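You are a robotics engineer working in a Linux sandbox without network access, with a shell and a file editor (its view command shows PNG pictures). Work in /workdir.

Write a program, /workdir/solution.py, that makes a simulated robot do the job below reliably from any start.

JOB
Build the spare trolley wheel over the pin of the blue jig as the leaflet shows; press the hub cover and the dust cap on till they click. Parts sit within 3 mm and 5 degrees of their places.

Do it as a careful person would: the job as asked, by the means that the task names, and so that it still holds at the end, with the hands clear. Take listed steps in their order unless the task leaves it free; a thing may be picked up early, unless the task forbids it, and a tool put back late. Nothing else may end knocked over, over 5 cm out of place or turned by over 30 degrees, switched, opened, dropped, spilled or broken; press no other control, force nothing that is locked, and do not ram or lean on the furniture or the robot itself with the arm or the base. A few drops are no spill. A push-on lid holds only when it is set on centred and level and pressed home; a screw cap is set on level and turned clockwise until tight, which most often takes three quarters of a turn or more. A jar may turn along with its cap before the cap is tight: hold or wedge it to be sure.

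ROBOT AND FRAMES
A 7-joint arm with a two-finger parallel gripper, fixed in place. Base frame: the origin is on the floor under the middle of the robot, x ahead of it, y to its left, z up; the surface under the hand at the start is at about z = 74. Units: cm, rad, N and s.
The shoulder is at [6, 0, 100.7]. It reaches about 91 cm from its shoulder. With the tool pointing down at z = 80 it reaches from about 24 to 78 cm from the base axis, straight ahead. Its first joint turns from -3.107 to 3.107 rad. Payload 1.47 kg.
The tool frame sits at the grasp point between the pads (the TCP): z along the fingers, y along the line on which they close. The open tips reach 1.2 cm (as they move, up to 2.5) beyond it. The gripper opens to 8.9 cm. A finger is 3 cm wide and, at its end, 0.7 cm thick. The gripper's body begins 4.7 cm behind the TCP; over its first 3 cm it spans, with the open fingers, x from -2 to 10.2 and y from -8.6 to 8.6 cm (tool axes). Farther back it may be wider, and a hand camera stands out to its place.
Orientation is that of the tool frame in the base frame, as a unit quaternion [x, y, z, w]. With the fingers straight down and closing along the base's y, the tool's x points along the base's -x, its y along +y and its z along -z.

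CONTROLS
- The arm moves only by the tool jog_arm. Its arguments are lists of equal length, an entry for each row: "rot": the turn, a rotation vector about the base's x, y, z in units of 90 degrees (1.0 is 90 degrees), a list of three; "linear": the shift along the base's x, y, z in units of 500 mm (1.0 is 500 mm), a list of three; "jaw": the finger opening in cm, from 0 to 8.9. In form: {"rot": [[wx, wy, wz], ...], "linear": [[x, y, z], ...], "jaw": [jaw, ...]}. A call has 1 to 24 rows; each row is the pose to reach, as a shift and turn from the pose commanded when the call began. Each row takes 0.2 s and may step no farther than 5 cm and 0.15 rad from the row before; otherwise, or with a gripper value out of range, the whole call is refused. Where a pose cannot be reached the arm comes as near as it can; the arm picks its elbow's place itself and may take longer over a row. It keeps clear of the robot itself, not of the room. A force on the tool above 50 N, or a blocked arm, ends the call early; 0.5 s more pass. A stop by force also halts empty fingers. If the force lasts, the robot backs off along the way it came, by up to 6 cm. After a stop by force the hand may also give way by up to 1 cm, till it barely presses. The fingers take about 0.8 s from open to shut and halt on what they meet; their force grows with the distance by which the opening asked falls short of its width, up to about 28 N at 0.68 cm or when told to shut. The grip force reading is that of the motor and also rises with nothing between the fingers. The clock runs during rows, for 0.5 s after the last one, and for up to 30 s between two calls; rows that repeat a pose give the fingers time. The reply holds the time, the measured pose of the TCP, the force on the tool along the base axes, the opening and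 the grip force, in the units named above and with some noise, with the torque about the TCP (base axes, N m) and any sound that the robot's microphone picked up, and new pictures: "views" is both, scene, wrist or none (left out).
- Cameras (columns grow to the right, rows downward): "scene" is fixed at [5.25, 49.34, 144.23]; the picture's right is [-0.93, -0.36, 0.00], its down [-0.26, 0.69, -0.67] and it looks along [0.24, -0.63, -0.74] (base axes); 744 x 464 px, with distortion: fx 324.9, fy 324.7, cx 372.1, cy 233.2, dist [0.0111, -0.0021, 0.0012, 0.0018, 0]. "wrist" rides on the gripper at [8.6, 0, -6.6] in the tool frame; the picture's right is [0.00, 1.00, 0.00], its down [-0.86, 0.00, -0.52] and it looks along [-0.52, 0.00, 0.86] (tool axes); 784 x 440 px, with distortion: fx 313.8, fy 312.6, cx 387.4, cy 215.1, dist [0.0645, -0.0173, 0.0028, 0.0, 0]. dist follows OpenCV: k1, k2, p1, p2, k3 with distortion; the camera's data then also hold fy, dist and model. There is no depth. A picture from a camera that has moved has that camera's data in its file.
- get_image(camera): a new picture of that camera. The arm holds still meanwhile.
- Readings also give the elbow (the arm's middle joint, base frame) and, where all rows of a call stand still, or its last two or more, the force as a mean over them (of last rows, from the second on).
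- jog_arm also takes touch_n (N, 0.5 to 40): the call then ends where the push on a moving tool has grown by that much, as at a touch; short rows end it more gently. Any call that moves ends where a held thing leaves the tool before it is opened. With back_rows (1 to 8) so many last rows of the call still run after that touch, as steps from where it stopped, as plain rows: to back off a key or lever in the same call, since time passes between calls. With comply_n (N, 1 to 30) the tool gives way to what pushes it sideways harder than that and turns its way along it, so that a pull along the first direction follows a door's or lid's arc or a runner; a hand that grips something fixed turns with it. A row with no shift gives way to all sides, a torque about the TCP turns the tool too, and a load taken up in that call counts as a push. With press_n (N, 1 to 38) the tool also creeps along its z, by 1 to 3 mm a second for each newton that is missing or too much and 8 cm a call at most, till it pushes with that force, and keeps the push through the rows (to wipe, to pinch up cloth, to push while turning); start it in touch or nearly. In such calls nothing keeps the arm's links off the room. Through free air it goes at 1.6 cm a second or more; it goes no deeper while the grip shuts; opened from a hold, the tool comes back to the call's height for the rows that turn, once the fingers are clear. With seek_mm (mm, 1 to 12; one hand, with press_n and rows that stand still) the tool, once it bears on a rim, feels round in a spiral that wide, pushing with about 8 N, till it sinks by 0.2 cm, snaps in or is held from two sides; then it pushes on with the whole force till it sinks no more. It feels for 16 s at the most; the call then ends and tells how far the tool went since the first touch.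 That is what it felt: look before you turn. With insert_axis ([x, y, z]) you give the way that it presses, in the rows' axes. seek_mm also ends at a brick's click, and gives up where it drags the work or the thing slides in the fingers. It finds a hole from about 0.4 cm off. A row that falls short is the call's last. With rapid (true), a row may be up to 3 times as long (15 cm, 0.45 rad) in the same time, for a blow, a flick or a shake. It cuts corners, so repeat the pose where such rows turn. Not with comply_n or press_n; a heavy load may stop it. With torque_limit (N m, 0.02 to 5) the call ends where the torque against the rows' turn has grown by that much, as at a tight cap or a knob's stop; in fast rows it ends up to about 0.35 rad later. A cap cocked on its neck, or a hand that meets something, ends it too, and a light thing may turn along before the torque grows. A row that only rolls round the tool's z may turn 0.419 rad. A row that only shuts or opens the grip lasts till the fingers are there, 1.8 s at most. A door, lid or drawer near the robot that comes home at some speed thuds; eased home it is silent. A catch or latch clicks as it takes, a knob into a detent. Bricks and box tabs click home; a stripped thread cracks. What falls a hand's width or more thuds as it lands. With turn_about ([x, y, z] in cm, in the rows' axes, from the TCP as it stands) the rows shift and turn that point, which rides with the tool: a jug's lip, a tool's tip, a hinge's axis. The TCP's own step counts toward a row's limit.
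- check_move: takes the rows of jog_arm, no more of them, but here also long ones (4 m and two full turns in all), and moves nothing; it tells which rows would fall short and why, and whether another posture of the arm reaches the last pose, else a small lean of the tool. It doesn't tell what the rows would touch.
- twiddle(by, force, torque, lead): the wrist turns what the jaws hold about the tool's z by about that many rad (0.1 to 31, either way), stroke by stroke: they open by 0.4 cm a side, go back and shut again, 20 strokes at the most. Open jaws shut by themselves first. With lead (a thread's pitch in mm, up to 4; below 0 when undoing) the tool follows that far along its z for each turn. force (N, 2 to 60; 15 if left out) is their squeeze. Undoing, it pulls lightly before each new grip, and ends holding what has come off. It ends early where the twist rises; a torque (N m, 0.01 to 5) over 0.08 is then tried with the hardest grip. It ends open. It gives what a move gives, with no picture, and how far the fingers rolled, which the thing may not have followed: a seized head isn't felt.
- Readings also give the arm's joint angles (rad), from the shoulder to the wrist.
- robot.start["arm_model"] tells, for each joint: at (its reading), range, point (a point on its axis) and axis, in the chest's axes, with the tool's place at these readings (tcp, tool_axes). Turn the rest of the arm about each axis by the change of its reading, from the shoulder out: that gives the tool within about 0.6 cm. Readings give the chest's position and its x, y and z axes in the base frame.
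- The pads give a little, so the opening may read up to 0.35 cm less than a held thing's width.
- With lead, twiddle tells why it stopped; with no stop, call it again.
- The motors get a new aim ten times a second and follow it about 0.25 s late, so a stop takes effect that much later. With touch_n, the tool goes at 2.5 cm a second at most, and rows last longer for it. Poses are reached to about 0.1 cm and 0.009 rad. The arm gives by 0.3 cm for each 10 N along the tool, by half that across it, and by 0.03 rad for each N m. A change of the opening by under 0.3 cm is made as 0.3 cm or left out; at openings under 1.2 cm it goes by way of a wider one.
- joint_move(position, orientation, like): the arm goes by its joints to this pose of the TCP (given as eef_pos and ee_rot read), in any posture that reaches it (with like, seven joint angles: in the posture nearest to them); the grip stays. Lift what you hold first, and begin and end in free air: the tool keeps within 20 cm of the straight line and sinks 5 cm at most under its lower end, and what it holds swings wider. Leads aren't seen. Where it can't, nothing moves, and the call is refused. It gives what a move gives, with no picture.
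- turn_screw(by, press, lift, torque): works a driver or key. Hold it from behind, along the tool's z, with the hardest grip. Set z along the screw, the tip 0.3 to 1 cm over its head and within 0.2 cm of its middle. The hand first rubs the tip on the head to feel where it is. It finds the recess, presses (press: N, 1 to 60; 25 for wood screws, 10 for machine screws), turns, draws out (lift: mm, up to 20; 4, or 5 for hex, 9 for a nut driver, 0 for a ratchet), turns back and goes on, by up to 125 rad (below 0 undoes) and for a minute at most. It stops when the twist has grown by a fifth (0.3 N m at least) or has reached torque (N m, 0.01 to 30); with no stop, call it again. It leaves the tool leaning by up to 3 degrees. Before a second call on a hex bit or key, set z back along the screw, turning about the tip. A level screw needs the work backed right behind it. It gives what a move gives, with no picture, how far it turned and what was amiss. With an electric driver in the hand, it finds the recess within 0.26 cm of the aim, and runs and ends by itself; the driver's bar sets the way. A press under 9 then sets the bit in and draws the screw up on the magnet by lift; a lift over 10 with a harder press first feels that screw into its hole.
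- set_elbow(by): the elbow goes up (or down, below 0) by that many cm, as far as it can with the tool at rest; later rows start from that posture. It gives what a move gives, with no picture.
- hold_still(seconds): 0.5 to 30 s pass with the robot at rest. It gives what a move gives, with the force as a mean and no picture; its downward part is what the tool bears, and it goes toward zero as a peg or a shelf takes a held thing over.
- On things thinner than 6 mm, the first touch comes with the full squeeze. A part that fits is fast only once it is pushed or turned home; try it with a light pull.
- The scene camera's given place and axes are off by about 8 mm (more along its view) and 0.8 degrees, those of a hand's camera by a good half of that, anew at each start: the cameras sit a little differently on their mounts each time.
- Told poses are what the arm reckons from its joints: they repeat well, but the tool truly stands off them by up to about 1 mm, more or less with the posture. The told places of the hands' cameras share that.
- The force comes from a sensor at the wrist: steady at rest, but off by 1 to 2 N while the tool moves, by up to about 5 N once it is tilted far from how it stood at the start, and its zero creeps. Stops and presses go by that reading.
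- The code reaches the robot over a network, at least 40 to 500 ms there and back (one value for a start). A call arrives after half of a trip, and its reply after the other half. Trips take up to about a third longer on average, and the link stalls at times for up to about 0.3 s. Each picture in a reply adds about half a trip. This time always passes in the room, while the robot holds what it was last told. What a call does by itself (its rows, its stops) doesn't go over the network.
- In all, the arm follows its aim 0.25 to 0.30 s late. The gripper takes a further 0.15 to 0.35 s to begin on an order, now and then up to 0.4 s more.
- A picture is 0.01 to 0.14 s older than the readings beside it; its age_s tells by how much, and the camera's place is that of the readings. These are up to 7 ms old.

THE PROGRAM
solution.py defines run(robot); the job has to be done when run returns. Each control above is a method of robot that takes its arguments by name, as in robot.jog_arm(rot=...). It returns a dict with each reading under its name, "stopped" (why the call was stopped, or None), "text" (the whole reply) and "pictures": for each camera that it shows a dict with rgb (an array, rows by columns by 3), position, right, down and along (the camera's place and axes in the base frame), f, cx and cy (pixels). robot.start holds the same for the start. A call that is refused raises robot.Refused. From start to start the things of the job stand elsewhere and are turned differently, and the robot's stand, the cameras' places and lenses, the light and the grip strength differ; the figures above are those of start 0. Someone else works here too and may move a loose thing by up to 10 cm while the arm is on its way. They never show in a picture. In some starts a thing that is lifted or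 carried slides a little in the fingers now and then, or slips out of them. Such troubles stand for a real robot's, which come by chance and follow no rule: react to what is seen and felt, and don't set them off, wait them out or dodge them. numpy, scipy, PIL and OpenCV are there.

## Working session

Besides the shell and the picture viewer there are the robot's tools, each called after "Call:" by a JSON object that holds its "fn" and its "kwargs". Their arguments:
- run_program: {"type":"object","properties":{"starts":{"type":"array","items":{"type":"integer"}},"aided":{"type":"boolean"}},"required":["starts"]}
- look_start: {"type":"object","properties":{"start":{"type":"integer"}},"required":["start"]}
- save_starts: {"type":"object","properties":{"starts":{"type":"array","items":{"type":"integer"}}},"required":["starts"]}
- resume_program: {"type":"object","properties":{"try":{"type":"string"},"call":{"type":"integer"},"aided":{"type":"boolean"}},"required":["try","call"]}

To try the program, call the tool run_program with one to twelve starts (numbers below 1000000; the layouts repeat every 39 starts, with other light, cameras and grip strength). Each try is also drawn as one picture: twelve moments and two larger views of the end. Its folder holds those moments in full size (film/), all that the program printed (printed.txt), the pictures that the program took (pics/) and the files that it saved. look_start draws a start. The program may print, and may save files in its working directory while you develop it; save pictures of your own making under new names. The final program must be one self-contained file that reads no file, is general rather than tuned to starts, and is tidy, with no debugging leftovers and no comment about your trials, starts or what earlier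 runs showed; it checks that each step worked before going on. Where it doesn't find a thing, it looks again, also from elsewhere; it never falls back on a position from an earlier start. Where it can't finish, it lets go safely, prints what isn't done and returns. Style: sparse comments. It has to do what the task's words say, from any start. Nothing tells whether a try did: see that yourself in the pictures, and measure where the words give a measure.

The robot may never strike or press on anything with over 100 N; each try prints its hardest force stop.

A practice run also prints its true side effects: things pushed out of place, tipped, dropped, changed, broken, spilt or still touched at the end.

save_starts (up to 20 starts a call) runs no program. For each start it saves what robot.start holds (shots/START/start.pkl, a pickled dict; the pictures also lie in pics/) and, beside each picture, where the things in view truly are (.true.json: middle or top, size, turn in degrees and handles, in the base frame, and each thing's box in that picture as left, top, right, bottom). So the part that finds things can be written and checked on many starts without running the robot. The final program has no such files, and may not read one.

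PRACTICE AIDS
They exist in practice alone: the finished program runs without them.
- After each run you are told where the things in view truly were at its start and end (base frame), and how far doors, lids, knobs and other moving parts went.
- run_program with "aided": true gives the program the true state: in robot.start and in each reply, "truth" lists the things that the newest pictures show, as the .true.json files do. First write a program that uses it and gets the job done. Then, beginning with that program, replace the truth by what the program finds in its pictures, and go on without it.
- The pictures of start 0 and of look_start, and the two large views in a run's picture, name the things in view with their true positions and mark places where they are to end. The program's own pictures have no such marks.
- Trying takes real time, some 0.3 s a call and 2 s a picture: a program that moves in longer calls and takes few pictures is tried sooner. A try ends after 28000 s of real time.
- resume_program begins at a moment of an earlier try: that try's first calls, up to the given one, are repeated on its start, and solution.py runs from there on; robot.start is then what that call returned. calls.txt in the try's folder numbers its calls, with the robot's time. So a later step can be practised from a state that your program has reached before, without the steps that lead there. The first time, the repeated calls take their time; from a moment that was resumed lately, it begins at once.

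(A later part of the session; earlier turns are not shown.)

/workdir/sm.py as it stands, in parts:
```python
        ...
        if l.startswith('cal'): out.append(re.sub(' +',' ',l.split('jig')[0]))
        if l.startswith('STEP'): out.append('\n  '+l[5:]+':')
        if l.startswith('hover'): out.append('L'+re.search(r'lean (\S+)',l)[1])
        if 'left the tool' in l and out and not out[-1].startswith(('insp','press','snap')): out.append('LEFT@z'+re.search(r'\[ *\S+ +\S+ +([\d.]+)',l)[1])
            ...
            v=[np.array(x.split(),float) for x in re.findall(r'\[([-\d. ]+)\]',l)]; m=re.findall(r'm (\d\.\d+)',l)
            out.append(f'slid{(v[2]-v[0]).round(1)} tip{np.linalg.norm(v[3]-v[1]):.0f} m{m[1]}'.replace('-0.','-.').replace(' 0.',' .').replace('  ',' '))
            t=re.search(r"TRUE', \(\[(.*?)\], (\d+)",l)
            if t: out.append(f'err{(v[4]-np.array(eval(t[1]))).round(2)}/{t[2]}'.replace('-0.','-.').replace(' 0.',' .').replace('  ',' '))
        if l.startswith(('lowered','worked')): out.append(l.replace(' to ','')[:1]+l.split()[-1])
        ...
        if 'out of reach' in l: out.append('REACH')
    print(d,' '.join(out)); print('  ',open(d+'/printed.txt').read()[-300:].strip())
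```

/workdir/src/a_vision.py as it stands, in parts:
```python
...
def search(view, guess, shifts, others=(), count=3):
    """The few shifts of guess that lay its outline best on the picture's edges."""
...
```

Call:
{"fn": "run_program", "kwargs": {"starts": [79,81,85,94,95,96,97,98,103,104,107,112], "aided": true}}

```text
start 79: the program ran to its end; ended at 483 s after 326 calls; force stops 0; side effects: none; picture: runs/018_start79/film.png
truly, at the start (base frame, cm): axle sleeve middle [66.5, 1.4, 77.7], turned -103.0 degrees; ball bearing middle [71.6, 27.9, 74.5], turned 74.0 degrees; spacer tube middle [73.1, 16.8, 75.3], turned -177.0 degrees; hub dish middle [69.9, 43.1, 75.5], turned -78.0 degrees; wheel tyre middle [49.7, 39.3, 75.2], turned -82.0 degrees; ball bearing middle [65.3, 12.9, 74.5], turned -167.0 degrees; hub cover middle [44.2, 9.7, 75.3], turned 60.0 degrees; dust cap middle [57.2, 13.4, 74.6], turned -173.0 degrees; retaining ring middle [53.0, 53.3, 74.6], turned 90.0 degrees; retaining ring middle [60.2, 53.0, 74.6], turned 90.0 degrees; retaining ring middle [52.5, 60.5, 74.6], turned 90.0 degrees
truly, at the end (base frame, cm): axle sleeve middle [60.5, 21.0, 77.8], turned -20.0 degrees; spacer tube middle [60.5, 21.0, 77.5], turned -170.0 degrees; wheel tyre middle [60.4, 21.1, 77.1], turned -106.0 degrees; ball bearing middle [60.3, 21.2, 80.4], turned -91.0 degrees; hub cover middle [60.5, 21.1, 78.5], turned 62.0 degrees; dust cap middle [56.5, 9.9, 74.6], turned -173.0 degrees; peg block middle [66.5, 1.4, 75.3], turned -103.0 degrees; wheel leaflet middle [91.4, 21.0, 87.3], turned -90.0 degrees; retaining ring middle [60.2, 53.0, 74.6], turned 90.0 degrees; thumb nut middle [67.2, 53.2, 74.8], turned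 90.0 degrees; retaining ring middle [53.0, 53.3, 74.6], turned 90.0 degrees; cable carton middle [49.5, -10.8, 74.8], turned -93.0 degrees; retaining ring middle [59.8, 60.3, 74.6], turned 90.0 degrees; ink carton middle [36.0, -10.6, 74.9], turned -86.0 degrees; retaining ring middle [67.0, 60.4, 74.6], turned 90.0 degrees; retaining ring middle [52.5, 60.5, 74.6], turned 90.0 degrees
truly, parts that move: flat brown box left back ear turns from 90 (shut) to 0 (open) degrees: 0 at the start, 0 to 0 on the way, 0 at the end; flat brown box left lid wing turns from 90 (shut) to 0 (open) degrees: 0 at the start, 0 to 0 on the way, 0 at the end; flat brown box left side turns from 90 (shut) to 0 (open) degrees: 0 at the start, 0 to 0 on the way, 0 at the end; flat brown box left front ear turns from 90 (shut) to 0 (open) degrees: -0 at the start, -0 to -0 on the way, -0 at the end; flat brown box lid flap turns from 90 (shut) to 0 (open) degrees: 0 at the start, 0 to 0 on the way, 0 at the end
Not done: the bearing is not seated

start 81: the program ran to its end; ended at 501 s after 342 calls; force stops 0; side effects: none; picture: runs/018_start81/film.png
truly, at the start (base frame, cm): axle sleeve middle [75.5, 3.3, 77.7], turned -112.0 degrees; ball bearing middle [59.3, 4.8, 74.5], turned 165.0 degrees; spacer tube middle [49.5, 16.7, 75.3], turned -88.0 degrees; hub dish middle [70.7, 35.5, 75.5], turned -83.0 degrees; wheel tyre middle [52.8, 34.6, 75.2], turned -16.0 degrees; ball bearing middle [63.2, -5.5, 74.5], turned 132.0 degrees; hub cover middle [70.7, 16.1, 75.3], turned -171.0 degrees; dust cap middle [83.5, -6.3, 74.6], turned 132.0 degrees; cable carton middle [49.5, -15.8, 74.8], turned -93.0 degrees; ink carton middle [36.0, -15.6, 74.9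], turned -86.0 degrees; flat brown box left side middle [42.8, -23.8, 74.1], turned to 0.0 degrees (shut 90.0, open 0.0); flat brown box left back ear middle [52.0, -23.8, 74.1], turned to 0.0 degrees (shut 90.0, open 0.0); flat brown box left front ear middle [33.6, -23.8, 74.1], turned to -0.0 degrees (shut 90.0, open 0.0); flat brown box middle [42.8, -36.0, 74.1], turned -90.0 degrees; flat brown box left lid wing middle [61.0, -24.9, 74.1], turned to 0.0 degrees (shut 90.0, open 0.0); flat brown box back wall middle [52.0, -36.0, 74.1], turned to -0.0 degrees (shut 90.0, open 0.0)
truly, at the end (base frame, cm): axle sleeve middle [60.5, 16.0, 77.8], turned -59.0 degrees; wheel tyre middle [60.5, 16.0, 77.1], turned -35.0 degrees; hub cover middle [60.5, 16.0, 78.5], turned -155.0 degrees; dust cap middle [60.5, 16.0, 79.6], turned 153.0 degrees; peg block middle [75.5, 3.3, 75.3], turned -112.0 degrees; wheel leaflet middle [90.8, 22.5, 87.3], turned -90.0 degrees; retaining ring middle [60.2, 48.0, 74.6], turned 90.0 degrees; thumb nut middle [67.2, 48.2, 74.8], turned 90.0 degrees; retaining ring middle [53.0, 48.3, 74.6], turned 90.0 degrees; cable carton middle [49.5, -15.8, 74.8], turned -93.0 degrees; thumb nut middle [74.0, 47.8, 74.8], turned 90.0 degrees; retaining ring middle [59.8, 55.3, 74.6], turned 90.0 degrees; retaining ring middle [67.0, 55.4, 74.6], turned 90.0 degrees; ink carton middle [36.0, -15.6, 74.9], turned -86.0 degrees; retaining ring middle [52.5, 55.5, 74.6], turned 90.0 degrees; flat brown box left back ear middle [52.0, -23.8, 74.1], turned to 0.0 degrees (shut 90.0, open 0.0)
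truly, parts that move: flat brown box left side turns from 90 (shut) to 0 (open) degrees: 0 at the start, 0 to 0 on the way, 0 at the end; flat brown box left back ear turns from 90 (shut) to 0 (open) degrees: 0 at the start, 0 to 0 on the way, 0 at the end; flat brown box left front ear turns from 90 (shut) to 0 (open) degrees: -0 at the start, -0 to -0 on the way, -0 at the end; flat brown box left lid wing turns from 90 (shut) to 0 (open) degrees: 0 at the start, 0 to 0 on the way, 0 at the end; flat brown box back wall turns from 90 (shut) to 0 (open) degrees: -0 at the start, -0 to -0 on the way, -0 at the end; flat brown box lid flap turns from 90 (shut) to 0 (open) degrees: 0 at the start, 0 to 0 on the way, 0 at the end; flat brown box lid turns from 90 (shut) to 0 (open) degrees: -0 at the start, -0 to -0 on the way, -0 at the end

start 85: the program ran to its end; ended at 384 s after 252 calls; force stops 0; side effects: none; picture: runs/018_start85/film.png
truly, at the start (base frame, cm): axle sleeve middle [66.5, 29.0, 77.7], turned -57.0 degrees; ball bearing middle [68.1, 20.3, 74.5], turned 137.0 degrees; spacer tube middle [74.8, 11.1, 75.3], turned -170.0 degrees; hub dish middle [48.6, 23.3, 75.5], turned 49.0 degrees; wheel tyre middle [53.0, 43.7, 75.2], turned 0.0 degrees; ball bearing middle [73.9, 38.5, 74.5], turned 164.0 degrees; hub cover middle [40.9, 9.7, 75.3], turned -1.0 degrees; dust cap middle [61.4, 11.3, 74.6], turned -99.0 degrees; flat brown box left side middle [42.8, -13.8, 74.1], turned to 0.0 degrees (shut 90.0, open 0.0); flat brown box left front ear middle [33.6, -13.8, 74.1], turned to -0.0 degrees (shut 90.0, open 0.0); ink carton middle [36.0, -5.6, 74.9], turned -86.0 degrees; cable carton middle [49.5, -5.8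, 74.8], turned -93.0 degrees; flat brown box left back ear middle [52.0, -13.8, 74.1], turned to 0.0 degrees (shut 90.0, open 0.0); flat brown box middle [42.8, -26.0, 74.1], turned -90.0 degrees; flat brown box front wall middle [33.7, -26.0, 74.1], turned to -0.0 degrees (shut 90.0, open 0.0); flat brown box back wall middle [52.0, -26.0, 74.1], turned to -0.0 degrees (shut 90.0, open 0.0)
truly, at the end (base frame, cm): axle sleeve middle [60.5, 26.0, 77.7], turned -31.0 degrees; wheel tyre middle [60.5, 26.0, 77.1], turned -17.0 degrees; hub cover middle [60.5, 26.0, 78.5], turned 9.0 degrees; dust cap middle [60.5, 26.0, 79.6], turned -84.0 degrees; peg block middle [66.5, 28.9, 75.3], turned -57.0 degrees; wheel leaflet middle [89.2, 33.9, 87.3], turned -91.0 degrees; retaining ring middle [60.2, 58.0, 74.6], turned 90.0 degrees; thumb nut middle [67.2, 58.2, 74.8], turned 90.0 degrees; cable carton middle [49.5, -5.8, 74.8], turned -93.0 degrees; thumb nut middle [74.0, 57.8, 74.8], turned 90.0 degrees; ink carton middle [36.0, -5.6, 74.9], turned -86.0 degrees; flat brown box left back ear middle [52.0, -13.8, 74.1], turned to 0.0 degrees (shut 90.0, open 0.0); flat brown box left lid wing middle [61.0, -14.9, 74.1], turned to 0.0 degrees (shut 90.0, open 0.0)
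truly, parts that move: flat brown box left side turns from 90 (shut) to 0 (open) degrees: 0 at the start, 0 to 0 on the way, 0 at the end; flat brown box left front ear turns from 90 (shut) to 0 (open) degrees: -0 at the start, -0 to -0 on the way, -0 at the end; flat brown box left back ear turns from 90 (shut) to 0 (open) degrees: 0 at the start, 0 to 0 on the way, 0 at the end; flat brown box front wall turns from 90 (shut) to 0 (open) degrees: -0 at the start, -0 to -0 on the way, -0 at the end; flat brown box back wall turns from 90 (shut) to 0 (open) degrees: -0 at the start, -0 to -0 on the way, -0 at the end; flat brown box left lid wing turns from 90 (shut) to 0 (open) degrees: 0 at the start, 0 to 0 on the way, 0 at the end; flat brown box lid flap turns from 90 (shut) to 0 (open) degrees: 0 at the start, 0 to 0 on the way, 0 at the end; flat brown box lid turns from 90 (shut) to 0 (open) degrees: -0 at the start, -0 to -0 on the way, -0 at the end

start 94: the program ran to its end; ended at 436 s after 303 calls; force stops 0; side effects: none; picture: runs/018_start94/film.png
truly, at the start (base frame, cm): axle sleeve middle [68.6, 10.9, 77.7], turned -104.0 degrees; ball bearing middle [59.2, 2.0, 74.5], turned -139.0 degrees; spacer tube middle [52.6, 13.6, 75.3], turned 18.0 degrees; hub dish middle [67.9, 35.9, 75.5], turned -179.0 degrees; wheel tyre middle [53.8, 38.5, 75.2], turned -78.0 degrees; ball bearing middle [68.7, 23.5, 74.5], turned -58.0 degrees; hub cover middle [40.2, 15.6, 75.3], turned -117.0 degrees; dust cap middle [77.1, -0.2, 74.6], turned 108.0 degrees
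truly, at the end (base frame, cm): axle sleeve middle [55.5, 26.0, 77.7], turned -22.0 degrees; wheel tyre middle [55.5, 26.0, 77.1], turned -82.0 degrees; hub cover middle [55.4, 26.0, 78.5], turned -108.0 degrees; dust cap middle [55.4, 26.0, 79.6], turned 150.0 degrees; peg block middle [68.6, 10.9, 75.3], turned -104.0 degrees; wheel leaflet middle [86.4, 26.0, 87.3], turned -90.0 degrees; retaining ring middle [55.2, 58.0, 74.6], turned 90.0 degrees; retaining ring middle [48.0, 58.3, 74.6], turned 90.0 degrees; cable carton middle [44.5, -5.8, 74.8], turned -93.0 degrees; retaining ring middle [54.8, 65.3, 74.6], turned 90.0 degrees; ink carton middle [31.0, -5.6, 74.9], turned -86.0 degrees; retaining ring middle [47.5, 65.5, 74.6], turned 90.0 degrees; flat brown box left back ear middle [47.0, -13.8, 74.1], turned to 0.0 degrees (shut 90.0, open 0.0); flat brown box left lid wing middle [56.0, -14.9, 74.1], turned to 0.0 degrees (shut 90.0, open 0.0)
truly, parts that move: flat brown box left lid wing turns from 90 (shut) to 0 (open) degrees: 0 at the start, 0 to 0 on the way, 0 at the end; flat brown box left back ear turns from 90 (shut) to 0 (open) degrees: 0 at the start, 0 to 0 on the way, 0 at the end; flat brown box lid flap turns from 90 (shut) to 0 (open) degrees: 0 at the start, 0 to 0 on the way, 0 at the end; flat brown box lid turns from 90 (shut) to 0 (open) degrees: -0 at the start, -0 to -0 on the way, -0 at the end; flat brown box left side turns from 90 (shut) to 0 (open) degrees: 0 at the start, 0 to 0 on the way, 0 at the end; flat brown box left front ear turns from 90 (shut) to 0 (open) degrees: -0 at the start, -0 to -0 on the way, -0 at the end; flat brown box back wall turns from 90 (shut) to 0 (open) degrees: -0 at the start, -0 to -0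 on the way, -0 at the end; flat brown box right lid wing turns from 90 (shut) to 0 (open) degrees: 0 at the start, 0 to 0 on the way, 0 at the end

start 95: the program ran to its end; ended at 513 s after 286 calls; force stops 1, the hardest at 50 N; side effects: none; picture: runs/018_start95/film.png
truly, at the start (base frame, cm): axle sleeve middle [76.7, -1.7, 77.7], turned -109.0 degrees; ball bearing middle [53.4, 9.3, 74.5], turned 140.0 degrees; spacer tube middle [78.1, -11.0, 75.3], turned -63.0 degrees; hub dish middle [70.5, 23.0, 75.5], turned 57.0 degrees; wheel tyre middle [49.4, 25.5, 75.2], turned 48.0 degrees; ball bearing middle [67.0, -9.9, 74.5], turned -77.0 degrees; hub cover middle [49.6, -6.8, 75.3], turned -162.0 degrees; dust cap middle [67.9, 6.8, 74.6], turned 136.0 degrees; retaining ring middle [53.0, 38.3, 74.6], turned 90.0 degrees; retaining ring middle [60.2, 38.0, 74.6], turned 90.0 degrees; retaining ring middle [52.5, 45.5, 74.6], turned 90.0 degrees; retaining ring middle [59.8, 45.3, 74.6], turned 90.0 degrees; thumb nut middle [67.2, 38.2, 74.8], turned 90.0 degrees; retaining ring middle [67.0, 45.4, 74.6], turned 90.0 degrees; thumb nut middle [74.0, 37.8, 74.8], turned 90.0 degrees; steel ball middle [74.5, 45.3, 75.9], turned 90.0 degrees
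truly, at the end (base frame, cm): axle sleeve middle [60.5, 6.0, 77.7], turned -61.0 degrees; wheel tyre middle [60.5, 6.0, 77.1], turned 24.0 degrees; hub cover middle [60.5, 6.0, 78.5], turned -145.0 degrees; dust cap middle [60.5, 6.0, 79.6], turned 124.0 degrees; peg block middle [76.6, -1.7, 75.3], turned -109.0 degrees; wheel leaflet middle [91.4, 6.0, 87.3], turned -90.0 degrees; retaining ring middle [60.2, 38.0, 74.6], turned 90.0 degrees; thumb nut middle [67.2, 38.2, 74.8], turned 90.0 degrees; retaining ring middle [53.0, 38.3, 74.6], turned 90.0 degrees; cable carton middle [49.5, -25.8, 74.8], turned -93.0 degrees; retaining ring middle [59.8, 45.3, 74.6], turned 90.0 degrees; ink carton middle [36.0, -25.6, 74.9], turned -86.0 degrees; retaining ring middle [67.0, 45.4, 74.6], turned 90.0 degrees; retaining ring middle [52.5, 45.5, 74.6], turned 90.0 degrees; flat brown box left back ear middle [52.0, -33.8, 74.1], turned to 0.0 degrees (shut 90.0, open 0.0); flat brown box left lid wing middle [61.0, -34.9, 74.1], turned to 0.0 degrees (shut 90.0, open 0.0)
truly, parts that move: flat brown box left back ear turns from 90 (shut) to 0 (open) degrees: 0 at the start, 0 to 0 on the way, 0 at the end; flat brown box left lid wing turns from 90 (shut) to 0 (open) degrees: 0 at the start, 0 to 0 on the way, 0 at the end; flat brown box left side turns from 90 (shut) to 0 (open) degrees: 0 at the start, 0 to 0 on the way, 0 at the end; flat brown box left front ear turns from 90 (shut) to 0 (open) degrees: -0 at the start, -0 to -0 on the way, -0 at the end; flat brown box lid flap turns from 90 (shut) to 0 (open) degrees: 0 at the start, 0 to 0 on the way, 0 at the end; flat brown box lid turns from 90 (shut) to 0 (open) degrees: -0 at the start, -0 to -0 on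 the way, -0 at the end; flat brown box back wall turns from 90 (shut) to 0 (open) degrees: -0 at the start, -0 to -0 on the way, -0 at the end

start 96: the program ran to its end; ended at 472 s after 300 calls; force stops 0; side effects: none; picture: runs/018_start96/film.png
truly, at the start (base frame, cm): axle sleeve middle [68.9, 10.1, 77.7], turned -58.0 degrees; ball bearing middle [56.9, -0.9, 74.5], turned 13.0 degrees; spacer tube middle [55.3, 30.7, 75.3], turned 51.0 degrees; hub dish middle [57.4, 42.0, 75.5], turned 57.0 degrees; wheel tyre middle [39.6, 35.8, 75.2], turned 141.0 degrees; ball bearing middle [35.2, 19.4, 74.5], turned -76.0 degrees; hub cover middle [52.9, 11.0, 75.3], turned -148.0 degrees; dust cap middle [67.3, 21.8, 74.6], turned 153.0 degrees; ink carton middle [31.0, -10.6, 74.9], turned -86.0 degrees; cable carton middle [44.5, -10.8, 74.8], turned -93.0 degrees; flat brown box left side middle [37.8, -18.8, 74.1], turned to 0.0 degrees (shut 90.0, open 0.0); flat brown box left front ear middle [28.6, -18.8, 74.1], turned to -0.0 degrees (shut 90.0, open 0.0); flat brown box left back ear middle [47.0, -18.8, 74.1], turned to 0.0 degrees (shut 90.0, open 0.0)
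truly, at the end (base frame, cm): axle sleeve middle [55.5, 21.0, 77.8], turned -26.0 degrees; wheel tyre middle [55.6, 20.9, 77.1], turned 119.0 degrees; ball bearing middle [55.5, 21.0, 79.3], turned -76.0 degrees; hub cover middle [55.5, 21.0, 78.5], turned -134.0 degrees; dust cap middle [55.5, 21.0, 79.6], turned 159.0 degrees; peg block middle [68.9, 10.1, 75.3], turned -58.0 degrees; wheel leaflet middle [87.0, 20.4, 87.3], turned -89.0 degrees; retaining ring middle [55.2, 53.0, 74.6], turned 90.0 degrees; thumb nut middle [62.2, 53.2, 74.8], turned 90.0 degrees; retaining ring middle [48.0, 53.3, 74.6], turned 90.0 degrees; cable carton middle [44.5, -10.8, 74.8], turned -93.0 degrees; retaining ring middle [54.8, 60.3, 74.6], turned 90.0 degrees; retaining ring middle [62.0, 60.4, 74.6], turned 90.0 degrees; ink carton middle [31.0, -10.6, 74.9], turned -86.0 degrees; retaining ring middle [47.5, 60.5, 74.6], turned 90.0 degrees; flat brown box left back ear middle [47.0, -18.8, 74.1], turned to 0.0 degrees (shut 90.0, open 0.0)
truly, parts that move: flat brown box left side turns from 90 (shut) to 0 (open) degrees: 0 at the start, 0 to 0 on the way, 0 at the end; flat brown box left front ear turns from 90 (shut) to 0 (open) degrees: -0 at the start, -0 to -0 on the way, -0 at the end; flat brown box left back ear turns from 90 (shut) to 0 (open) degrees: 0 at the start, 0 to 0 on the way, 0 at the end; flat brown box left lid wing turns from 90 (shut) to 0 (open) degrees: 0 at the start, 0 to 0 on the way, 0 at the end; flat brown box lid flap turns from 90 (shut) to 0 (open) degrees: 0 at the start, 0 to 0 on the way, 0 at the end; flat brown box lid turns from 90 (shut) to 0 (open) degrees: -0 at the start, -0 to -0 on the way, -0 at the end

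start 97: the program ran to its end; ended at 479 s after 283 calls; force stops 0; side effects: none; picture: runs/018_start97/film.png
truly, at the start (base frame, cm): axle sleeve middle [76.5, 8.2, 77.7], turned -96.0 degrees; ball bearing middle [77.9, 44.6, 74.5], turned 11.0 degrees; spacer tube middle [70.5, 20.5, 75.3], turned 19.0 degrees; hub dish middle [72.0, 34.1, 75.5], turned 81.0 degrees; wheel tyre middle [47.6, 42.2, 75.2], turned -12.0 degrees; ball bearing middle [59.3, 19.0, 74.5], turned -125.0 degrees; hub cover middle [53.0, 4.0, 75.3], turned 134.0 degrees; dust cap middle [66.0, 2.9, 74.6], turned 165.0 degrees; ink carton middle [41.0, -10.6, 74.9], turned -86.0 degrees
truly, at the end (base frame, cm): axle sleeve middle [65.5, 21.0, 77.8], turned -59.0 degrees; wheel tyre middle [65.4, 21.0, 77.1], turned -25.0 degrees; hub cover middle [65.4, 21.0, 78.5], turned 162.0 degrees; dust cap middle [65.4, 21.0, 79.6], turned -179.0 degrees; peg block middle [76.4, 8.2, 75.3], turned -96.0 degrees; wheel leaflet middle [95.7, 20.3, 87.3], turned -93.0 degrees; retaining ring middle [65.2, 53.0, 74.6], turned 90.0 degrees; thumb nut middle [72.2, 53.2, 74.8], turned 90.0 degrees; retaining ring middle [58.0, 53.3, 74.6], turned 90.0 degrees; cable carton middle [54.5, -10.8, 74.8], turned -93.0 degrees; retaining ring middle [64.8, 60.3, 74.6], turned 90.0 degrees; ink carton middle [41.0, -10.6, 74.9], turned -86.0 degrees; retaining ring middle [72.0, 60.4, 74.6], turned 90.0 degrees; retaining ring middle [57.5, 60.5, 74.6], turned 90.0 degrees; flat brown box left back ear middle [57.0, -18.8, 74.1], turned to 0.0 degrees (shut 90.0, open 0.0); flat brown box left lid wing middle [66.0, -19.9, 74.1], turned to 0.0 degrees (shut 90.0, open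 0.0)
truly, parts that move: flat brown box left back ear turns from 90 (shut) to 0 (open) degrees: 0 at the start, 0 to 0 on the way, 0 at the end; flat brown box left lid wing turns from 90 (shut) to 0 (open) degrees: 0 at the start, 0 to 0 on the way, 0 at the end; flat brown box left side turns from 90 (shut) to 0 (open) degrees: 0 at the start, 0 to 0 on the way, 0 at the end; flat brown box left front ear turns from 90 (shut) to 0 (open) degrees: -0 at the start, -0 to -0 on the way, -0 at the end; flat brown box lid flap turns from 90 (shut) to 0 (open) degrees: 0 at the start, 0 to 0 on the way, 0 at the end; flat brown box back wall turns from 90 (shut) to 0 (open) degrees: -0 at the start, -0 to -0 on the way, -0 at the end; flat brown box lid turns from 90 (shut) to 0 (open) degrees: -0 at the start, -0 to -0 on the way, -0 at the end

start 98: the program ran to its end; ended at 124 s after 72 calls; force stops 0; side effects: none; picture: runs/018_start98/film.png
truly, at the start (base frame, cm): axle sleeve middle [62.6, -51.7, 77.7], turned -171.0 degrees; ball bearing middle [38.2, -48.5, 74.5], turned 122.0 degrees; spacer tube middle [57.6, -41.7, 75.3], turned -142.0 degrees; hub dish middle [71.8, -19.9, 75.5], turned -84.0 degrees; wheel tyre middle [50.9, -27.3, 75.2], turned -17.0 degrees; ball bearing middle [52.2, -45.6, 74.5], turned 162.0 degrees; hub cover middle [34.1, -35.5, 75.3], turned 42.0 degrees; dust cap middle [45.2, -61.7, 74.6], turned -114.0 degrees; cable carton middle [27.4, -49.7, 74.8], turned -138.0 degrees; flat brown box left side middle [17.0, -50.7, 74.1], turned to 0.0 degrees (shut 90.0, open 0.0); ink carton middle [18.0, -40.0, 74.9], turned -131.0 degrees; flat brown box left back ear middle [23.4, -57.1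, 74.1], turned to 0.0 degrees (shut 90.0, open 0.0); flat brown box left front ear middle [10.4, -44.1, 74.1], turned to -0.0 degrees (shut 90.0, open 0.0); flat brown box middle [8.4, -59.3, 74.1], turned -135.0 degrees; flat brown box front wall middle [1.9, -52.8, 74.1], turned to -0.0 degrees (shut 90.0, open 0.0); flat brown box back wall middle [14.8, -65.8, 74.1], turned to -0.0 degrees (shut 90.0, open 0.0)
truly, at the end (base frame, cm): axle sleeve middle [62.6, -51.7, 77.7], turned -171.0 degrees; ball bearing middle [38.2, -48.5, 74.5], turned 122.0 degrees; spacer tube middle [57.6, -41.7, 75.3], turned -142.0 degrees; hub dish middle [71.8, -19.9, 75.5], turned -84.0 degrees; wheel tyre middle [50.9, -27.3, 75.2], turned -17.0 degrees; ball bearing middle [52.2, -45.6, 74.5], turned 162.0 degrees; hub cover middle [34.1, -35.5, 75.3], turned 42.0 degrees; dust cap middle [45.2, -61.7, 74.6], turned -114.0 degrees; peg block middle [62.6, -51.7, 75.3], turned -171.0 degrees; wheel leaflet middle [75.2, -60.6, 87.3], turned -136.0 degrees; cable carton middle [27.4, -49.7, 74.8], turned -138.0 degrees; thumb nut middle [89.7, -22.1, 74.8], turned 45.0 degrees; retaining ring middle [84.9, -6.7, 74.6], turned 45.0 degrees; ink carton middle [18.0, -40.0, 74.9], turned -131.0 degrees; retaining ring middle [90.1, -11.8, 74.6], turned 45.0 degrees; retaining ring middle [79.9, -1.4, 74.6], turned 45.0 degrees
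truly, parts that move: flat brown box left side turns from 90 (shut) to 0 (open) degrees: 0 at the start, 0 to 0 on the way, 0 at the end; flat brown box left back ear turns from 90 (shut) to 0 (open) degrees: 0 at the start, 0 to 0 on the way, 0 at the end; flat brown box left front ear turns from 90 (shut) to 0 (open) degrees: -0 at the start, -0 to -0 on the way, -0 at the end; flat brown box front wall turns from 90 (shut) to 0 (open) degrees: -0 at the start, -0 to -0 on the way, -0 at the end; flat brown box back wall turns from 90 (shut) to 0 (open) degrees: -0 at the start, -0 to -0 on the way, -0 at the end; flat brown box left lid wing turns from 90 (shut) to 0 (open) degrees: 0 at the start, 0 to 0 on the way, 0 at the end
Not done: the sleeve is not seated

start 103: the program ran to its end; ended at 464 s after 283 calls; force stops 0; side effects: none; picture: runs/018_start103/film.png
truly, at the start (base frame, cm): axle sleeve middle [68.7, -5.3, 77.7], turned -70.0 degrees; ball bearing middle [51.0, 6.8, 74.5], turned -81.0 degrees; spacer tube middle [44.7, 2.8, 75.3], turned 171.0 degrees; hub dish middle [57.6, 27.2, 75.5], turned 42.0 degrees; wheel tyre middle [39.0, 23.9, 75.2], turned 18.0 degrees; ball bearing middle [56.8, -14.1, 74.5], turned -60.0 degrees; hub cover middle [55.6, -4.7, 75.3], turned 173.0 degrees; dust cap middle [40.9, 10.5, 74.6], turned 53.0 degrees; cable carton middle [44.5, -20.8, 74.8], turned -93.0 degrees; ink carton middle [31.0, -20.6, 74.9], turned -86.0 degrees; flat brown box left side middle [37.8, -28.8, 74.1], turned to 0.0 degrees (shut 90.0, open 0.0); flat brown box left back ear middle [47.0, -28.8, 74.1], turned to 0.0 degrees (shut 90.0, open 0.0); flat brown box left front ear middle [28.6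, -28.8, 74.1], turned to -0.0 degrees (shut 90.0, open 0.0); flat brown box left lid wing middle [56.0, -29.9, 74.1], turned to 0.0 degrees (shut 90.0, open 0.0); peg block middle [68.7, -5.3, 75.3], turned -70.0 degrees; flat brown box middle [37.8, -41.0, 74.1], turned -90.0 degrees
truly, at the end (base frame, cm): axle sleeve middle [55.5, 11.0, 77.7], turned -2.0 degrees; wheel tyre middle [55.5, 11.0, 77.1], turned -5.0 degrees; hub cover middle [55.5, 11.0, 78.5], turned -167.0 degrees; dust cap middle [55.5, 11.0, 79.6], turned 49.0 degrees; peg block middle [68.7, -5.3, 75.3], turned -70.0 degrees; wheel leaflet middle [86.2, 14.7, 87.3], turned -93.0 degrees; retaining ring middle [55.2, 43.0, 74.6], turned 90.0 degrees; thumb nut middle [62.2, 43.2, 74.8], turned 90.0 degrees; retaining ring middle [48.0, 43.3, 74.6], turned 90.0 degrees; cable carton middle [44.5, -20.8, 74.8], turned -93.0 degrees; thumb nut middle [69.0, 42.8, 74.8], turned 90.0 degrees; retaining ring middle [54.8, 50.3, 74.6], turned 90.0 degrees; retaining ring middle [62.0, 50.4, 74.6], turned 90.0 degrees; ink carton middle [31.0, -20.6, 74.9], turned -86.0 degrees; retaining ring middle [47.5, 50.5, 74.6], turned 90.0 degrees; flat brown box left back ear middle [47.0, -28.8, 74.1], turned to 0.0 degrees (shut 90.0, open 0.0)
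truly, parts that move: flat brown box left side turns from 90 (shut) to 0 (open) degrees: 0 at the start, 0 to 0 on the way, 0 at the end; flat brown box left back ear turns from 90 (shut) to 0 (open) degrees: 0 at the start, 0 to 0 on the way, 0 at the end; flat brown box left front ear turns from 90 (shut) to 0 (open) degrees: -0 at the start, -0 to -0 on the way, -0 at the end; flat brown box left lid wing turns from 90 (shut) to 0 (open) degrees: 0 at the start, 0 to 0 on the way, 0 at the end; flat brown box lid flap turns from 90 (shut) to 0 (open) degrees: 0 at the start, 0 to 0 on the way, 0 at the end; flat brown box lid turns from 90 (shut) to 0 (open) degrees: -0 at the start, -0 to -0 on the way, -0 at the end

start 104: the program ran to its end; ended at 476 s after 299 calls; force stops 0; side effects: none; picture: runs/018_start104/film.png
truly, at the start (base frame, cm): axle sleeve middle [59.0, -3.1, 77.7], turned -97.0 degrees; ball bearing middle [68.9, 15.4, 74.5], turned -1.0 degrees; spacer tube middle [63.1, 12.4, 75.3], turned -137.0 degrees; hub dish middle [59.2, 30.3, 75.5], turned -86.0 degrees; wheel tyre middle [36.3, 25.1, 75.2], turned -142.0 degrees; ball bearing middle [76.5, 35.5, 74.5], turned -20.0 degrees; hub cover middle [46.6, 7.1, 75.3], turned -97.0 degrees; dust cap middle [59.9, -14.4, 74.6], turned -9.0 degrees; peg block middle [59.0, -3.1, 75.3], turned -97.0 degrees; cable carton middle [44.5, -20.8, 74.8], turned -93.0 degrees; ink carton middle [31.0, -20.6, 74.9], turned -86.0 degrees
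truly, at the end (base frame, cm): axle sleeve middle [55.5, 11.0, 77.7], turned -79.0 degrees; wheel tyre middle [55.6, 11.1, 77.1], turned -168.0 degrees; hub cover middle [55.6, 11.0, 78.5], turned -74.0 degrees; dust cap middle [55.6, 11.0, 79.6], turned 17.0 degrees; peg block middle [59.0, -3.0, 75.3], turned -97.0 degrees; wheel leaflet middle [85.2, 10.3, 87.3], turned -89.0 degrees; retaining ring middle [55.2, 43.0, 74.6], turned 90.0 degrees; thumb nut middle [62.2, 43.2, 74.8], turned 90.0 degrees; retaining ring middle [48.0, 43.3, 74.6], turned 90.0 degrees; cable carton middle [44.5, -20.8, 74.8], turned -93.0 degrees; thumb nut middle [69.0, 42.8, 74.8], turned 90.0 degrees; retaining ring middle [54.8, 50.3, 74.6], turned 90.0 degrees; retaining ring middle [62.0, 50.4, 74.6], turned 90.0 degrees; ink carton middle [31.0, -20.6, 74.9], turned -86.0 degrees; retaining ring middle [47.5, 50.5, 74.6], turned 90.0 degrees; flat brown box left back ear middle [47.0, -28.8, 74.1], turned to 0.0 degrees (shut 90.0, open 0.0)
truly, parts that move: flat brown box left lid wing turns from 90 (shut) to 0 (open) degrees: 0 at the start, 0 to 0 on the way, 0 at the end; flat brown box left back ear turns from 90 (shut) to 0 (open) degrees: 0 at the start, 0 to 0 on the way, 0 at the end; flat brown box left side turns from 90 (shut) to 0 (open) degrees: 0 at the start, 0 to 0 on the way, 0 at the end; flat brown box left front ear turns from 90 (shut) to 0 (open) degrees: -0 at the start, -0 to -0 on the way, -0 at the end; flat brown box lid turns from 90 (shut) to 0 (open) degrees: -0 at the start, -0 to -0 on the way, -0 at the end; flat brown box back wall turns from 90 (shut) to 0 (open) degrees: -0 at the start, -0 to -0 on the way, -0 at the end; flat brown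 box lid flap turns from 90 (shut) to 0 (open) degrees: 0 at the start, 0 to 0 on the way, 0 at the end

start 107: the program ran to its end; ended at 434 s after 288 calls; force stops 0; side effects: none; picture: runs/018_start107/film.png
truly, at the start (base frame, cm): axle sleeve middle [63.1, 10.2, 77.7], turned -76.0 degrees; ball bearing middle [42.0, 26.6, 74.5], turned -2.0 degrees; spacer tube middle [61.2, 4.5, 75.3], turned -118.0 degrees; hub dish middle [63.5, 28.7, 75.5], turned -99.0 degrees; wheel tyre middle [52.8, 43.9, 75.2], turned -106.0 degrees; ball bearing middle [49.0, 28.5, 74.5], turned -87.0 degrees; hub cover middle [42.6, 11.6, 75.3], turned 8.0 degrees; dust cap middle [57.6, -2.1, 74.6], turned -114.0 degrees; flat brown box left back ear middle [47.0, -13.9, 74.1], turned to 0.0 degrees (shut 90.0, open 0.0); flat brown box left side middle [37.8, -13.8, 74.1], turned to 0.0 degrees (shut 90.0, open 0.0); flat brown box middle [37.8, -26.0, 74.1], turned -90.0 degrees; flat brown box back wall middle [47.0, -26.0, 74.1], turned to -0.0 degrees (shut 90.0, open 0.0); cable carton middle [44.5, -5.8, 74.8], turned -93.0 degrees; flat brown box left lid wing middle [56.0, -14.9, 74.1], turned to 0.0 degrees (shut 90.0, open 0.0); flat brown box left front ear middle [28.6, -13.8, 74.1], turned to -0.0 degrees (shut 90.0, open 0.0); flat brown box lid middle [55.7, -26.0, 74.1], turned to -0.0 degrees (shut 90.0, open 0.0)
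truly, at the end (base frame, cm): axle sleeve middle [55.5, 26.0, 77.7], turned -51.0 degrees; wheel tyre middle [55.5, 26.0, 77.1], turned -122.0 degrees; hub cover middle [55.5, 26.0, 78.5], turned 20.0 degrees; dust cap middle [55.5, 26.0, 79.6], turned -84.0 degrees; peg block middle [63.1, 10.2, 75.3], turned -76.0 degrees; wheel leaflet middle [85.8, 31.5, 87.3], turned -92.0 degrees; retaining ring middle [55.2, 58.0, 74.6], turned 90.0 degrees; thumb nut middle [62.2, 58.2, 74.8], turned 90.0 degrees; retaining ring middle [48.0, 58.3, 74.6], turned 90.0 degrees; cable carton middle [44.5, -5.8, 74.8], turned -93.0 degrees; thumb nut middle [69.0, 57.8, 74.8], turned 90.0 degrees; retaining ring middle [54.8, 65.3, 74.6], turned 90.0 degrees; ink carton middle [31.0, -5.6, 74.9], turned -86.0 degrees; retaining ring middle [62.0, 65.4, 74.6], turned 90.0 degrees; flat brown box left back ear middle [47.0, -13.9, 74.1], turned to 0.0 degrees (shut 90.0, open 0.0); flat brown box left lid wing middle [56.0, -14.9, 74.1], turned to 0.0 degrees (shut 90.0, open 0.0)
truly, parts that move: flat brown box left back ear turns from 90 (shut) to 0 (open) degrees: 0 at the start, 0 to 0 on the way, 0 at the end; flat brown box left side turns from 90 (shut) to 0 (open) degrees: 0 at the start, 0 to 0 on the way, 0 at the end; flat brown box back wall turns from 90 (shut) to 0 (open) degrees: -0 at the start, -0 to -0 on the way, -0 at the end; flat brown box left lid wing turns from 90 (shut) to 0 (open) degrees: 0 at the start, 0 to 0 on the way, 0 at the end; flat brown box left front ear turns from 90 (shut) to 0 (open) degrees: -0 at the start, -0 to -0 on the way, -0 at the end; flat brown box lid turns from 90 (shut) to 0 (open) degrees: -0 at the start, -0 to -0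 on the way, -0 at the end; flat brown box lid flap turns from 90 (shut) to 0 (open) degrees: 0 at the start, 0 to 0 on the way, 0 at the end

start 112: the program ran to its end; ended at 498 s after 303 calls; force stops 0; side effects: none; picture: runs/018_start112/film.png
truly, at the start (base frame, cm): axle sleeve middle [73.5, -2.3, 77.7], turned -87.0 degrees; ball bearing middle [66.6, 20.9, 74.5], turned -52.0 degrees; spacer tube middle [77.4, 17.8, 75.3], turned 21.0 degrees; hub dish middle [71.1, 36.6, 75.5], turned -99.0 degrees; wheel tyre middle [48.2, 30.3, 75.2], turned 74.0 degrees; ball bearing middle [67.4, 13.6, 74.5], turned -95.0 degrees; hub cover middle [46.2, 11.3, 75.3], turned 128.0 degrees; dust cap middle [59.7, 0.7, 74.6], turned 117.0 degrees; cable carton middle [49.5, -15.8, 74.8], turned -93.0 degrees; ink carton middle [36.0, -15.6, 74.9], turned -86.0 degrees; flat brown box left side middle [42.8, -23.8, 74.1], turned to 0.0 degrees (shut 90.0, open 0.0); flat brown box left back ear middle [52.0, -23.8, 74.1], turned to 0.0 degrees (shut 90.0, open 0.0); flat brown box left front ear middle [33.6, -23.8, 74.1], turned to -0.0 degrees (shut 90.0, open 0.0); flat brown box left lid wing middle [61.0, -24.9, 74.1], turned to 0.0 degrees (shut 90.0, open 0.0); peg block middle [73.5, -2.3, 75.3], turned -87.0 degrees; flat brown box middle [42.8, -36.0, 74.1], turned -90.0 degrees
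truly, at the end (base frame, cm): axle sleeve middle [60.5, 16.0, 77.8], turned -50.0 degrees; wheel tyre middle [60.4, 15.9, 77.1], turned 68.0 degrees; ball bearing middle [60.4, 16.0, 79.4], turned -51.0 degrees; hub cover middle [60.4, 15.9, 78.5], turned 143.0 degrees; dust cap middle [60.4, 15.9, 79.6], turned 132.0 degrees; peg block middle [73.5, -2.3, 75.3], turned -87.0 degrees; wheel leaflet middle [91.1, 17.2, 87.3], turned -92.0 degrees; retaining ring middle [60.2, 48.0, 74.6], turned 90.0 degrees; thumb nut middle [67.2, 48.2, 74.8], turned 90.0 degrees; retaining ring middle [53.0, 48.3, 74.6], turned 90.0 degrees; cable carton middle [49.5, -15.8, 74.8], turned -93.0 degrees; thumb nut middle [74.0, 47.8, 74.8], turned 90.0 degrees; retaining ring middle [59.8, 55.3, 74.6], turned 90.0 degrees; ink carton middle [36.0, -15.6, 74.9], turned -86.0 degrees; retaining ring middle [67.0, 55.4, 74.6], turned 90.0 degrees; retaining ring middle [52.5, 55.5, 74.6], turned 90.0 degrees
truly, parts that move: flat brown box left side turns from 90 (shut) to 0 (open) degrees: 0 at the start, 0 to 0 on the way, 0 at the end; flat brown box left back ear turns from 90 (shut) to 0 (open) degrees: 0 at the start, 0 to 0 on the way, 0 at the end; flat brown box left front ear turns from 90 (shut) to 0 (open) degrees: -0 at the start, -0 to -0 on the way, -0 at the end; flat brown box left lid wing turns from 90 (shut) to 0 (open) degrees: 0 at the start, 0 to 0 on the way, 0 at the end; flat brown box lid flap turns from 90 (shut) to 0 (open) degrees: 0 at the start, 0 to 0 on the way, 0 at the end; flat brown box lid turns from 90 (shut) to 0 (open) degrees: -0 at the start, -0 to -0 on the way, -0 at the end
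```

```bash
cd /workdir && python - <<'E'
s=open('sm.py').read()
s=s.replace("            out.append(f'slid","            if np.abs(v[2]-v[0]).max()>.15 or np.linalg.norm(v[3]-v[1])>2.5 or float(m[1])<.45: out.append(f'slid")
s=s.replace("            if t: out","            if t and (np.abs(v[4]-np.array(eval(t[1]))).max()>.17 or int(t[2])>2): out")
s=s.replace("out.append('\\n  '+l[5:]+':')","out.append('| '+l[5:9]+l[-1].strip('0')+':')")
s=s.replace("out.append('L'+re.search(r'lean (\\S+)',l)[1])","out.append('L'+re.search(r'lean (\\S+)',l)[1][2:3])")
s=s.replace("print('  ',open(d+'/printed.txt').read()[-300:].strip())","t=open(d+'/printed.txt').read()[-300:].strip(); t and print('  >>',t)")
s=s.replace("print(d,' '.join(out))","print(d[5:],' '.join(out).replace('insp','i').replace('press','p').replace('m0.','m.'))")
open('sm.py','w').write(s)
E
python sm.py 018
```

```text
018_start103 cal [-0.58 -0.22 0.45 -0.35 -0.4 -0.91]  | slee: L0 l3.75 w-0.08 i-0.06m.63 | bear: L1 l4.96 i0.21m.73 pT0.05/11.49 i0.07m.71 | spac: L0 l0.98 i0.98m.61 | dish: L0 l0.01 i-0.03m.73 | tyre: L0 slid[-.2 .1 . ] tip0 m.56 l0.81 i0.71m.65 | cove: L0 l2.36 i2.03m.51 snap pT2.12/27.15 i2.08m.64 | bear: L0 l4.95 i4.93m.82 pT3.73/25.06 i3.7m.79 | cap : L0 l3.87 i3.86m.83 snap pT3.53/24.05 i3.73m.85
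018_start104 cal [-0.25 0.22 -0.93 -1.18 0.23 -0.38]  | slee: L0 l4.4 w-0.05 i-0.03m.67 | bear: L0 l4.94 i4.67m.58 pT0.02/10.96 i0.01m.59 | spac: L0 l1.0 i1.12m.54 room cover L0 | dish: L0 l-0.03 i-0.09m.66 | tyre: L0 slid[-.1 .2 . ] tip0 m.57 l0.72 i0.65m.59 | cove: L0 l2.16 i1.92m.48 snap pT2.04/20.61 i2.05m.55 | bear: L4 l4.91 i4.84m.60 pT3.7/14.22 i3.59m.59 | cap : L0 l3.8 i3.73m.73 snap pT3.68/15.58 i3.68m.79
018_start107 cal [-0.08 -0.05 0.21 -0.42 0.37 1.09]  | slee: L0 l5.12 w-0.1 i-0.05m.71 | bear: L1 l4.89 i4.82m.79 pT0.08/11.42 i0.03m.72 | spac: L0 | spac1: L0 l0.95 i0.89m.62 | dish: L0 l0.02 i-0.02m.76 | tyre: L0 slid[-.2 . -. ] tip0 m.55 l0.94 i0.74m.65 | cove: L0 l2.18 i1.98m.52 snap pT2.09/17.49 i1.9m.52 | bear: L0 l4.9 i4.88m.79 pT3.67/8.86 i3.6m.79 | cap : L0 l3.86 i3.83m.87 snap pT3.68/19.53 i3.74m.86
018_start112 cal [ 0.24 -0.2 0.23 -0.69 1.06 0.83]  | slee: L0 l2.97 w-0.07 i-0.03m.69 | bear: L0 l4.93 i4.69m.63 pT0.05/16.53 i0.03m.53 | spac: L2 slid[0. . .] tip0 m.41 l1.05 i1.11m.53 room bearing L0 | dish: L3 l0.01 i-0.02m.67 | tyre: L0 slid[-.  .2 -. ] tip0 m.53 l0.74 i0.73m.59 | cove: L0 l2.16 i2.2m.30 snap pT2.1/27.05 i2.08m.58 | bear: L0 l4.52 i4.59m.56 pT3.67/26.35 i3.87m.59 | cap : L0 l3.84 i3.92m.81 snap pT3.69/19.97 i3.8m.82
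018_start79 cal [-0.3 0.08 -0.27 -0.02 0.71 0.49]  | slee: L0 l5.24 w-0.11 i-0.02m.74 | bear: L2 l4.88 i4.83m.79 pT0.1/6.1 i0.04m.75 | spac: L1 l4.89 w0.93 i1.06m.66 | dish: L3 l0.72 i0.0m.77 room cap L0 | tyre: L0 l0.74 i0.72m.66 | cove: L0 l2.18 i2.13m.59 snap pT1.69/22.75 i2.11m.65 | bear: L0 | bear1: L0 | bear2: L0 l5.07 i4.35m.30 pF4.22/39.83 i4.73m.28
  >> Not done: the bearing is not seated
018_start81 cal [ 0.74 -0.02 -0.98 0.12 0.18 -0.03]  | slee: L1 slid[-.2 -.1 -.3] tip1 m.70 err[-.16 -.1 -.34]/0 l4.15 w-0.23 i0.04m.75 | bear: L0 l4.9 i4.8m.52 pT0.06/7.2 i0.02m.47 | spac: L0 | spac1: L0 l4.78 w0.74 i0.89m.54 room cover L0 | dish: L2 l0.01 i-0.0m.63 | tyre: L0 l0.77 i0.71m.56 | cove: L0 l2.18 i2.02m.44 snap pT2.04/14.12 i1.86m.50 | bear: L0 LEFT@z85.65 thud stopped in row  | bear1: L0 l4.98 i4.77m.36 pT3.73/16.81 i3.8m.50 | cap : L4 err[0.17 .06 .1 ]/0 l4.44 i3.88m.79 snap pT3.74/20.62 i3.76m.80
018_start85 cal [-0.22 -0.31 -0.16 -0.23 0.59 -0.44]  | slee: L0 l-0.05 i-0.03m.73 | bear: L0 l4.92 i4.87m.83 pT0.03/0.01 i-0.12m.79 | spac: L1 l1.0 i0.82m.63 | dish: L0 l0.01 i0.0m.78 | tyre: L0 l0.74 i0.74m.67 | cove: L0 l2.19 i2.05m.56 snap pT2.13/25.28 i2.11m.67 | bear: L4 l4.52 i3.66m.84 | cap : L0 l3.86 i3.88m.86 snap pT3.66/18.12 i3.74m.85
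018_start94 cal [ 0.09 -0.52 0.4 -0.5 0.73 0.11]  | slee: L0 slid[-.3 -.2 -.3] tip4 m.64 err[-.36 -.16 -.39]/0 l5.45 slid[0.1 .1 .2] tip3 m.74 err[-.17 .02 -.11]/4 l4.37 w0.06 i0.14m.72 | bear: L0 l5.01 i4.79m.67 pT0.03/2.05 i0.07m.61 | spac: L0 l1.11 i1.05m.60 | dish: L2 l0.14 i0.04m.70 | tyre: L0 err[0.09 .08 .17]/0 l0.86 i0.8m.58 | cove: L0 l2.29 i2.14m.47 snap pT2.08/26.28 i2.16m.57 | bear: L0 l5.02 i5.01m.62 pT3.67/23.06 i3.83m.58 | cap : L2 | cap 1: L0 l4.55 i3.91m.78 snap pT3.65/25.43 i3.83m.82
018_start95 cal [ 0.07 -0.42 1.07 0.11 -0.51 -0.32]  | slee: L1 l-0.01 i-0.05m.70 | bear: L1 l0.93 i0.87m.71 pT0.03/22.2 i-0.06m.63 | spac: L2 l1.02 i0.98m.43 room cap L0 | dish: L1 l0.02 i-0.05m.65 | tyre: L0 l0.75 i0.73m.60 | cove: L0 l2.2 i2.19m.49 snap pT1.74/13.54 i1.88m.42 | bear: L0 l4.96 i4.54m.34 pT3.71/2.1 i3.55m.64 | cap : L0 l3.86 i3.86m.84 snap stops so far: 1 pT3.69/20.3 i3.77m.86
018_start96 cal [-0.38 0.07 -0.08 0.33 0.12 -0.32]  | slee: L0 l-0.05 i-0.04m.68 | bear: L0 l4.92 i4.84m.70 pT0.12/8.17 i0.01m.60 | spac: L0 l4.92 w0.94 i0.9m.56 room cover L0 | dish: L0 l2.38 i-0.03m.72 | tyre: L0 slid[ .  .2 -. ] tip0 m.52 l0.77 i0.71m.61 | cove: L0 l2.18 i1.98m.50 snap pT1.98/26.15 i2.1m.57 | bear: L0 l4.9 i4.99m.65 pT3.67/4.91 i3.65m.62 | cap : L0 l4.49 i3.85m.79 snap pT3.66/16.35 i3.71m.82
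018_start97 cal [ 0.31 -0.21 -0.22 0.19 -0.44 0.2 ]  | slee: L1 l0.0 i0.05m.74 | bear: L1 l3.59 i3.56m.64 pT0.09/4.33 i0.0m.56 | spac: L0 l4.92 w0.92 i0.92m.52 | dish: L3 l0.03 i-0.06m.66 | tyre: L0 l0.72 i0.69m.59 | cove: L0 l2.13 i2.08m.48 snap pT2.12/17.49 i2.08m.51 | bear: L7 l4.92 i4.91m.58 pT3.72/23.06 i3.74m.58 | cap : L0 l3.79 i3.89m.86 snap pT3.68/21.07 i3.78m.83
018_start98 cal [-0.15 -0.29 0.6 -0.54 0.11 0.49]  | slee: L3 | slee1: L3 | slee2: L3 | slee3: L3 | slee4: L3 i0.06m.18
  >> Not done: the sleeve is not seated
```

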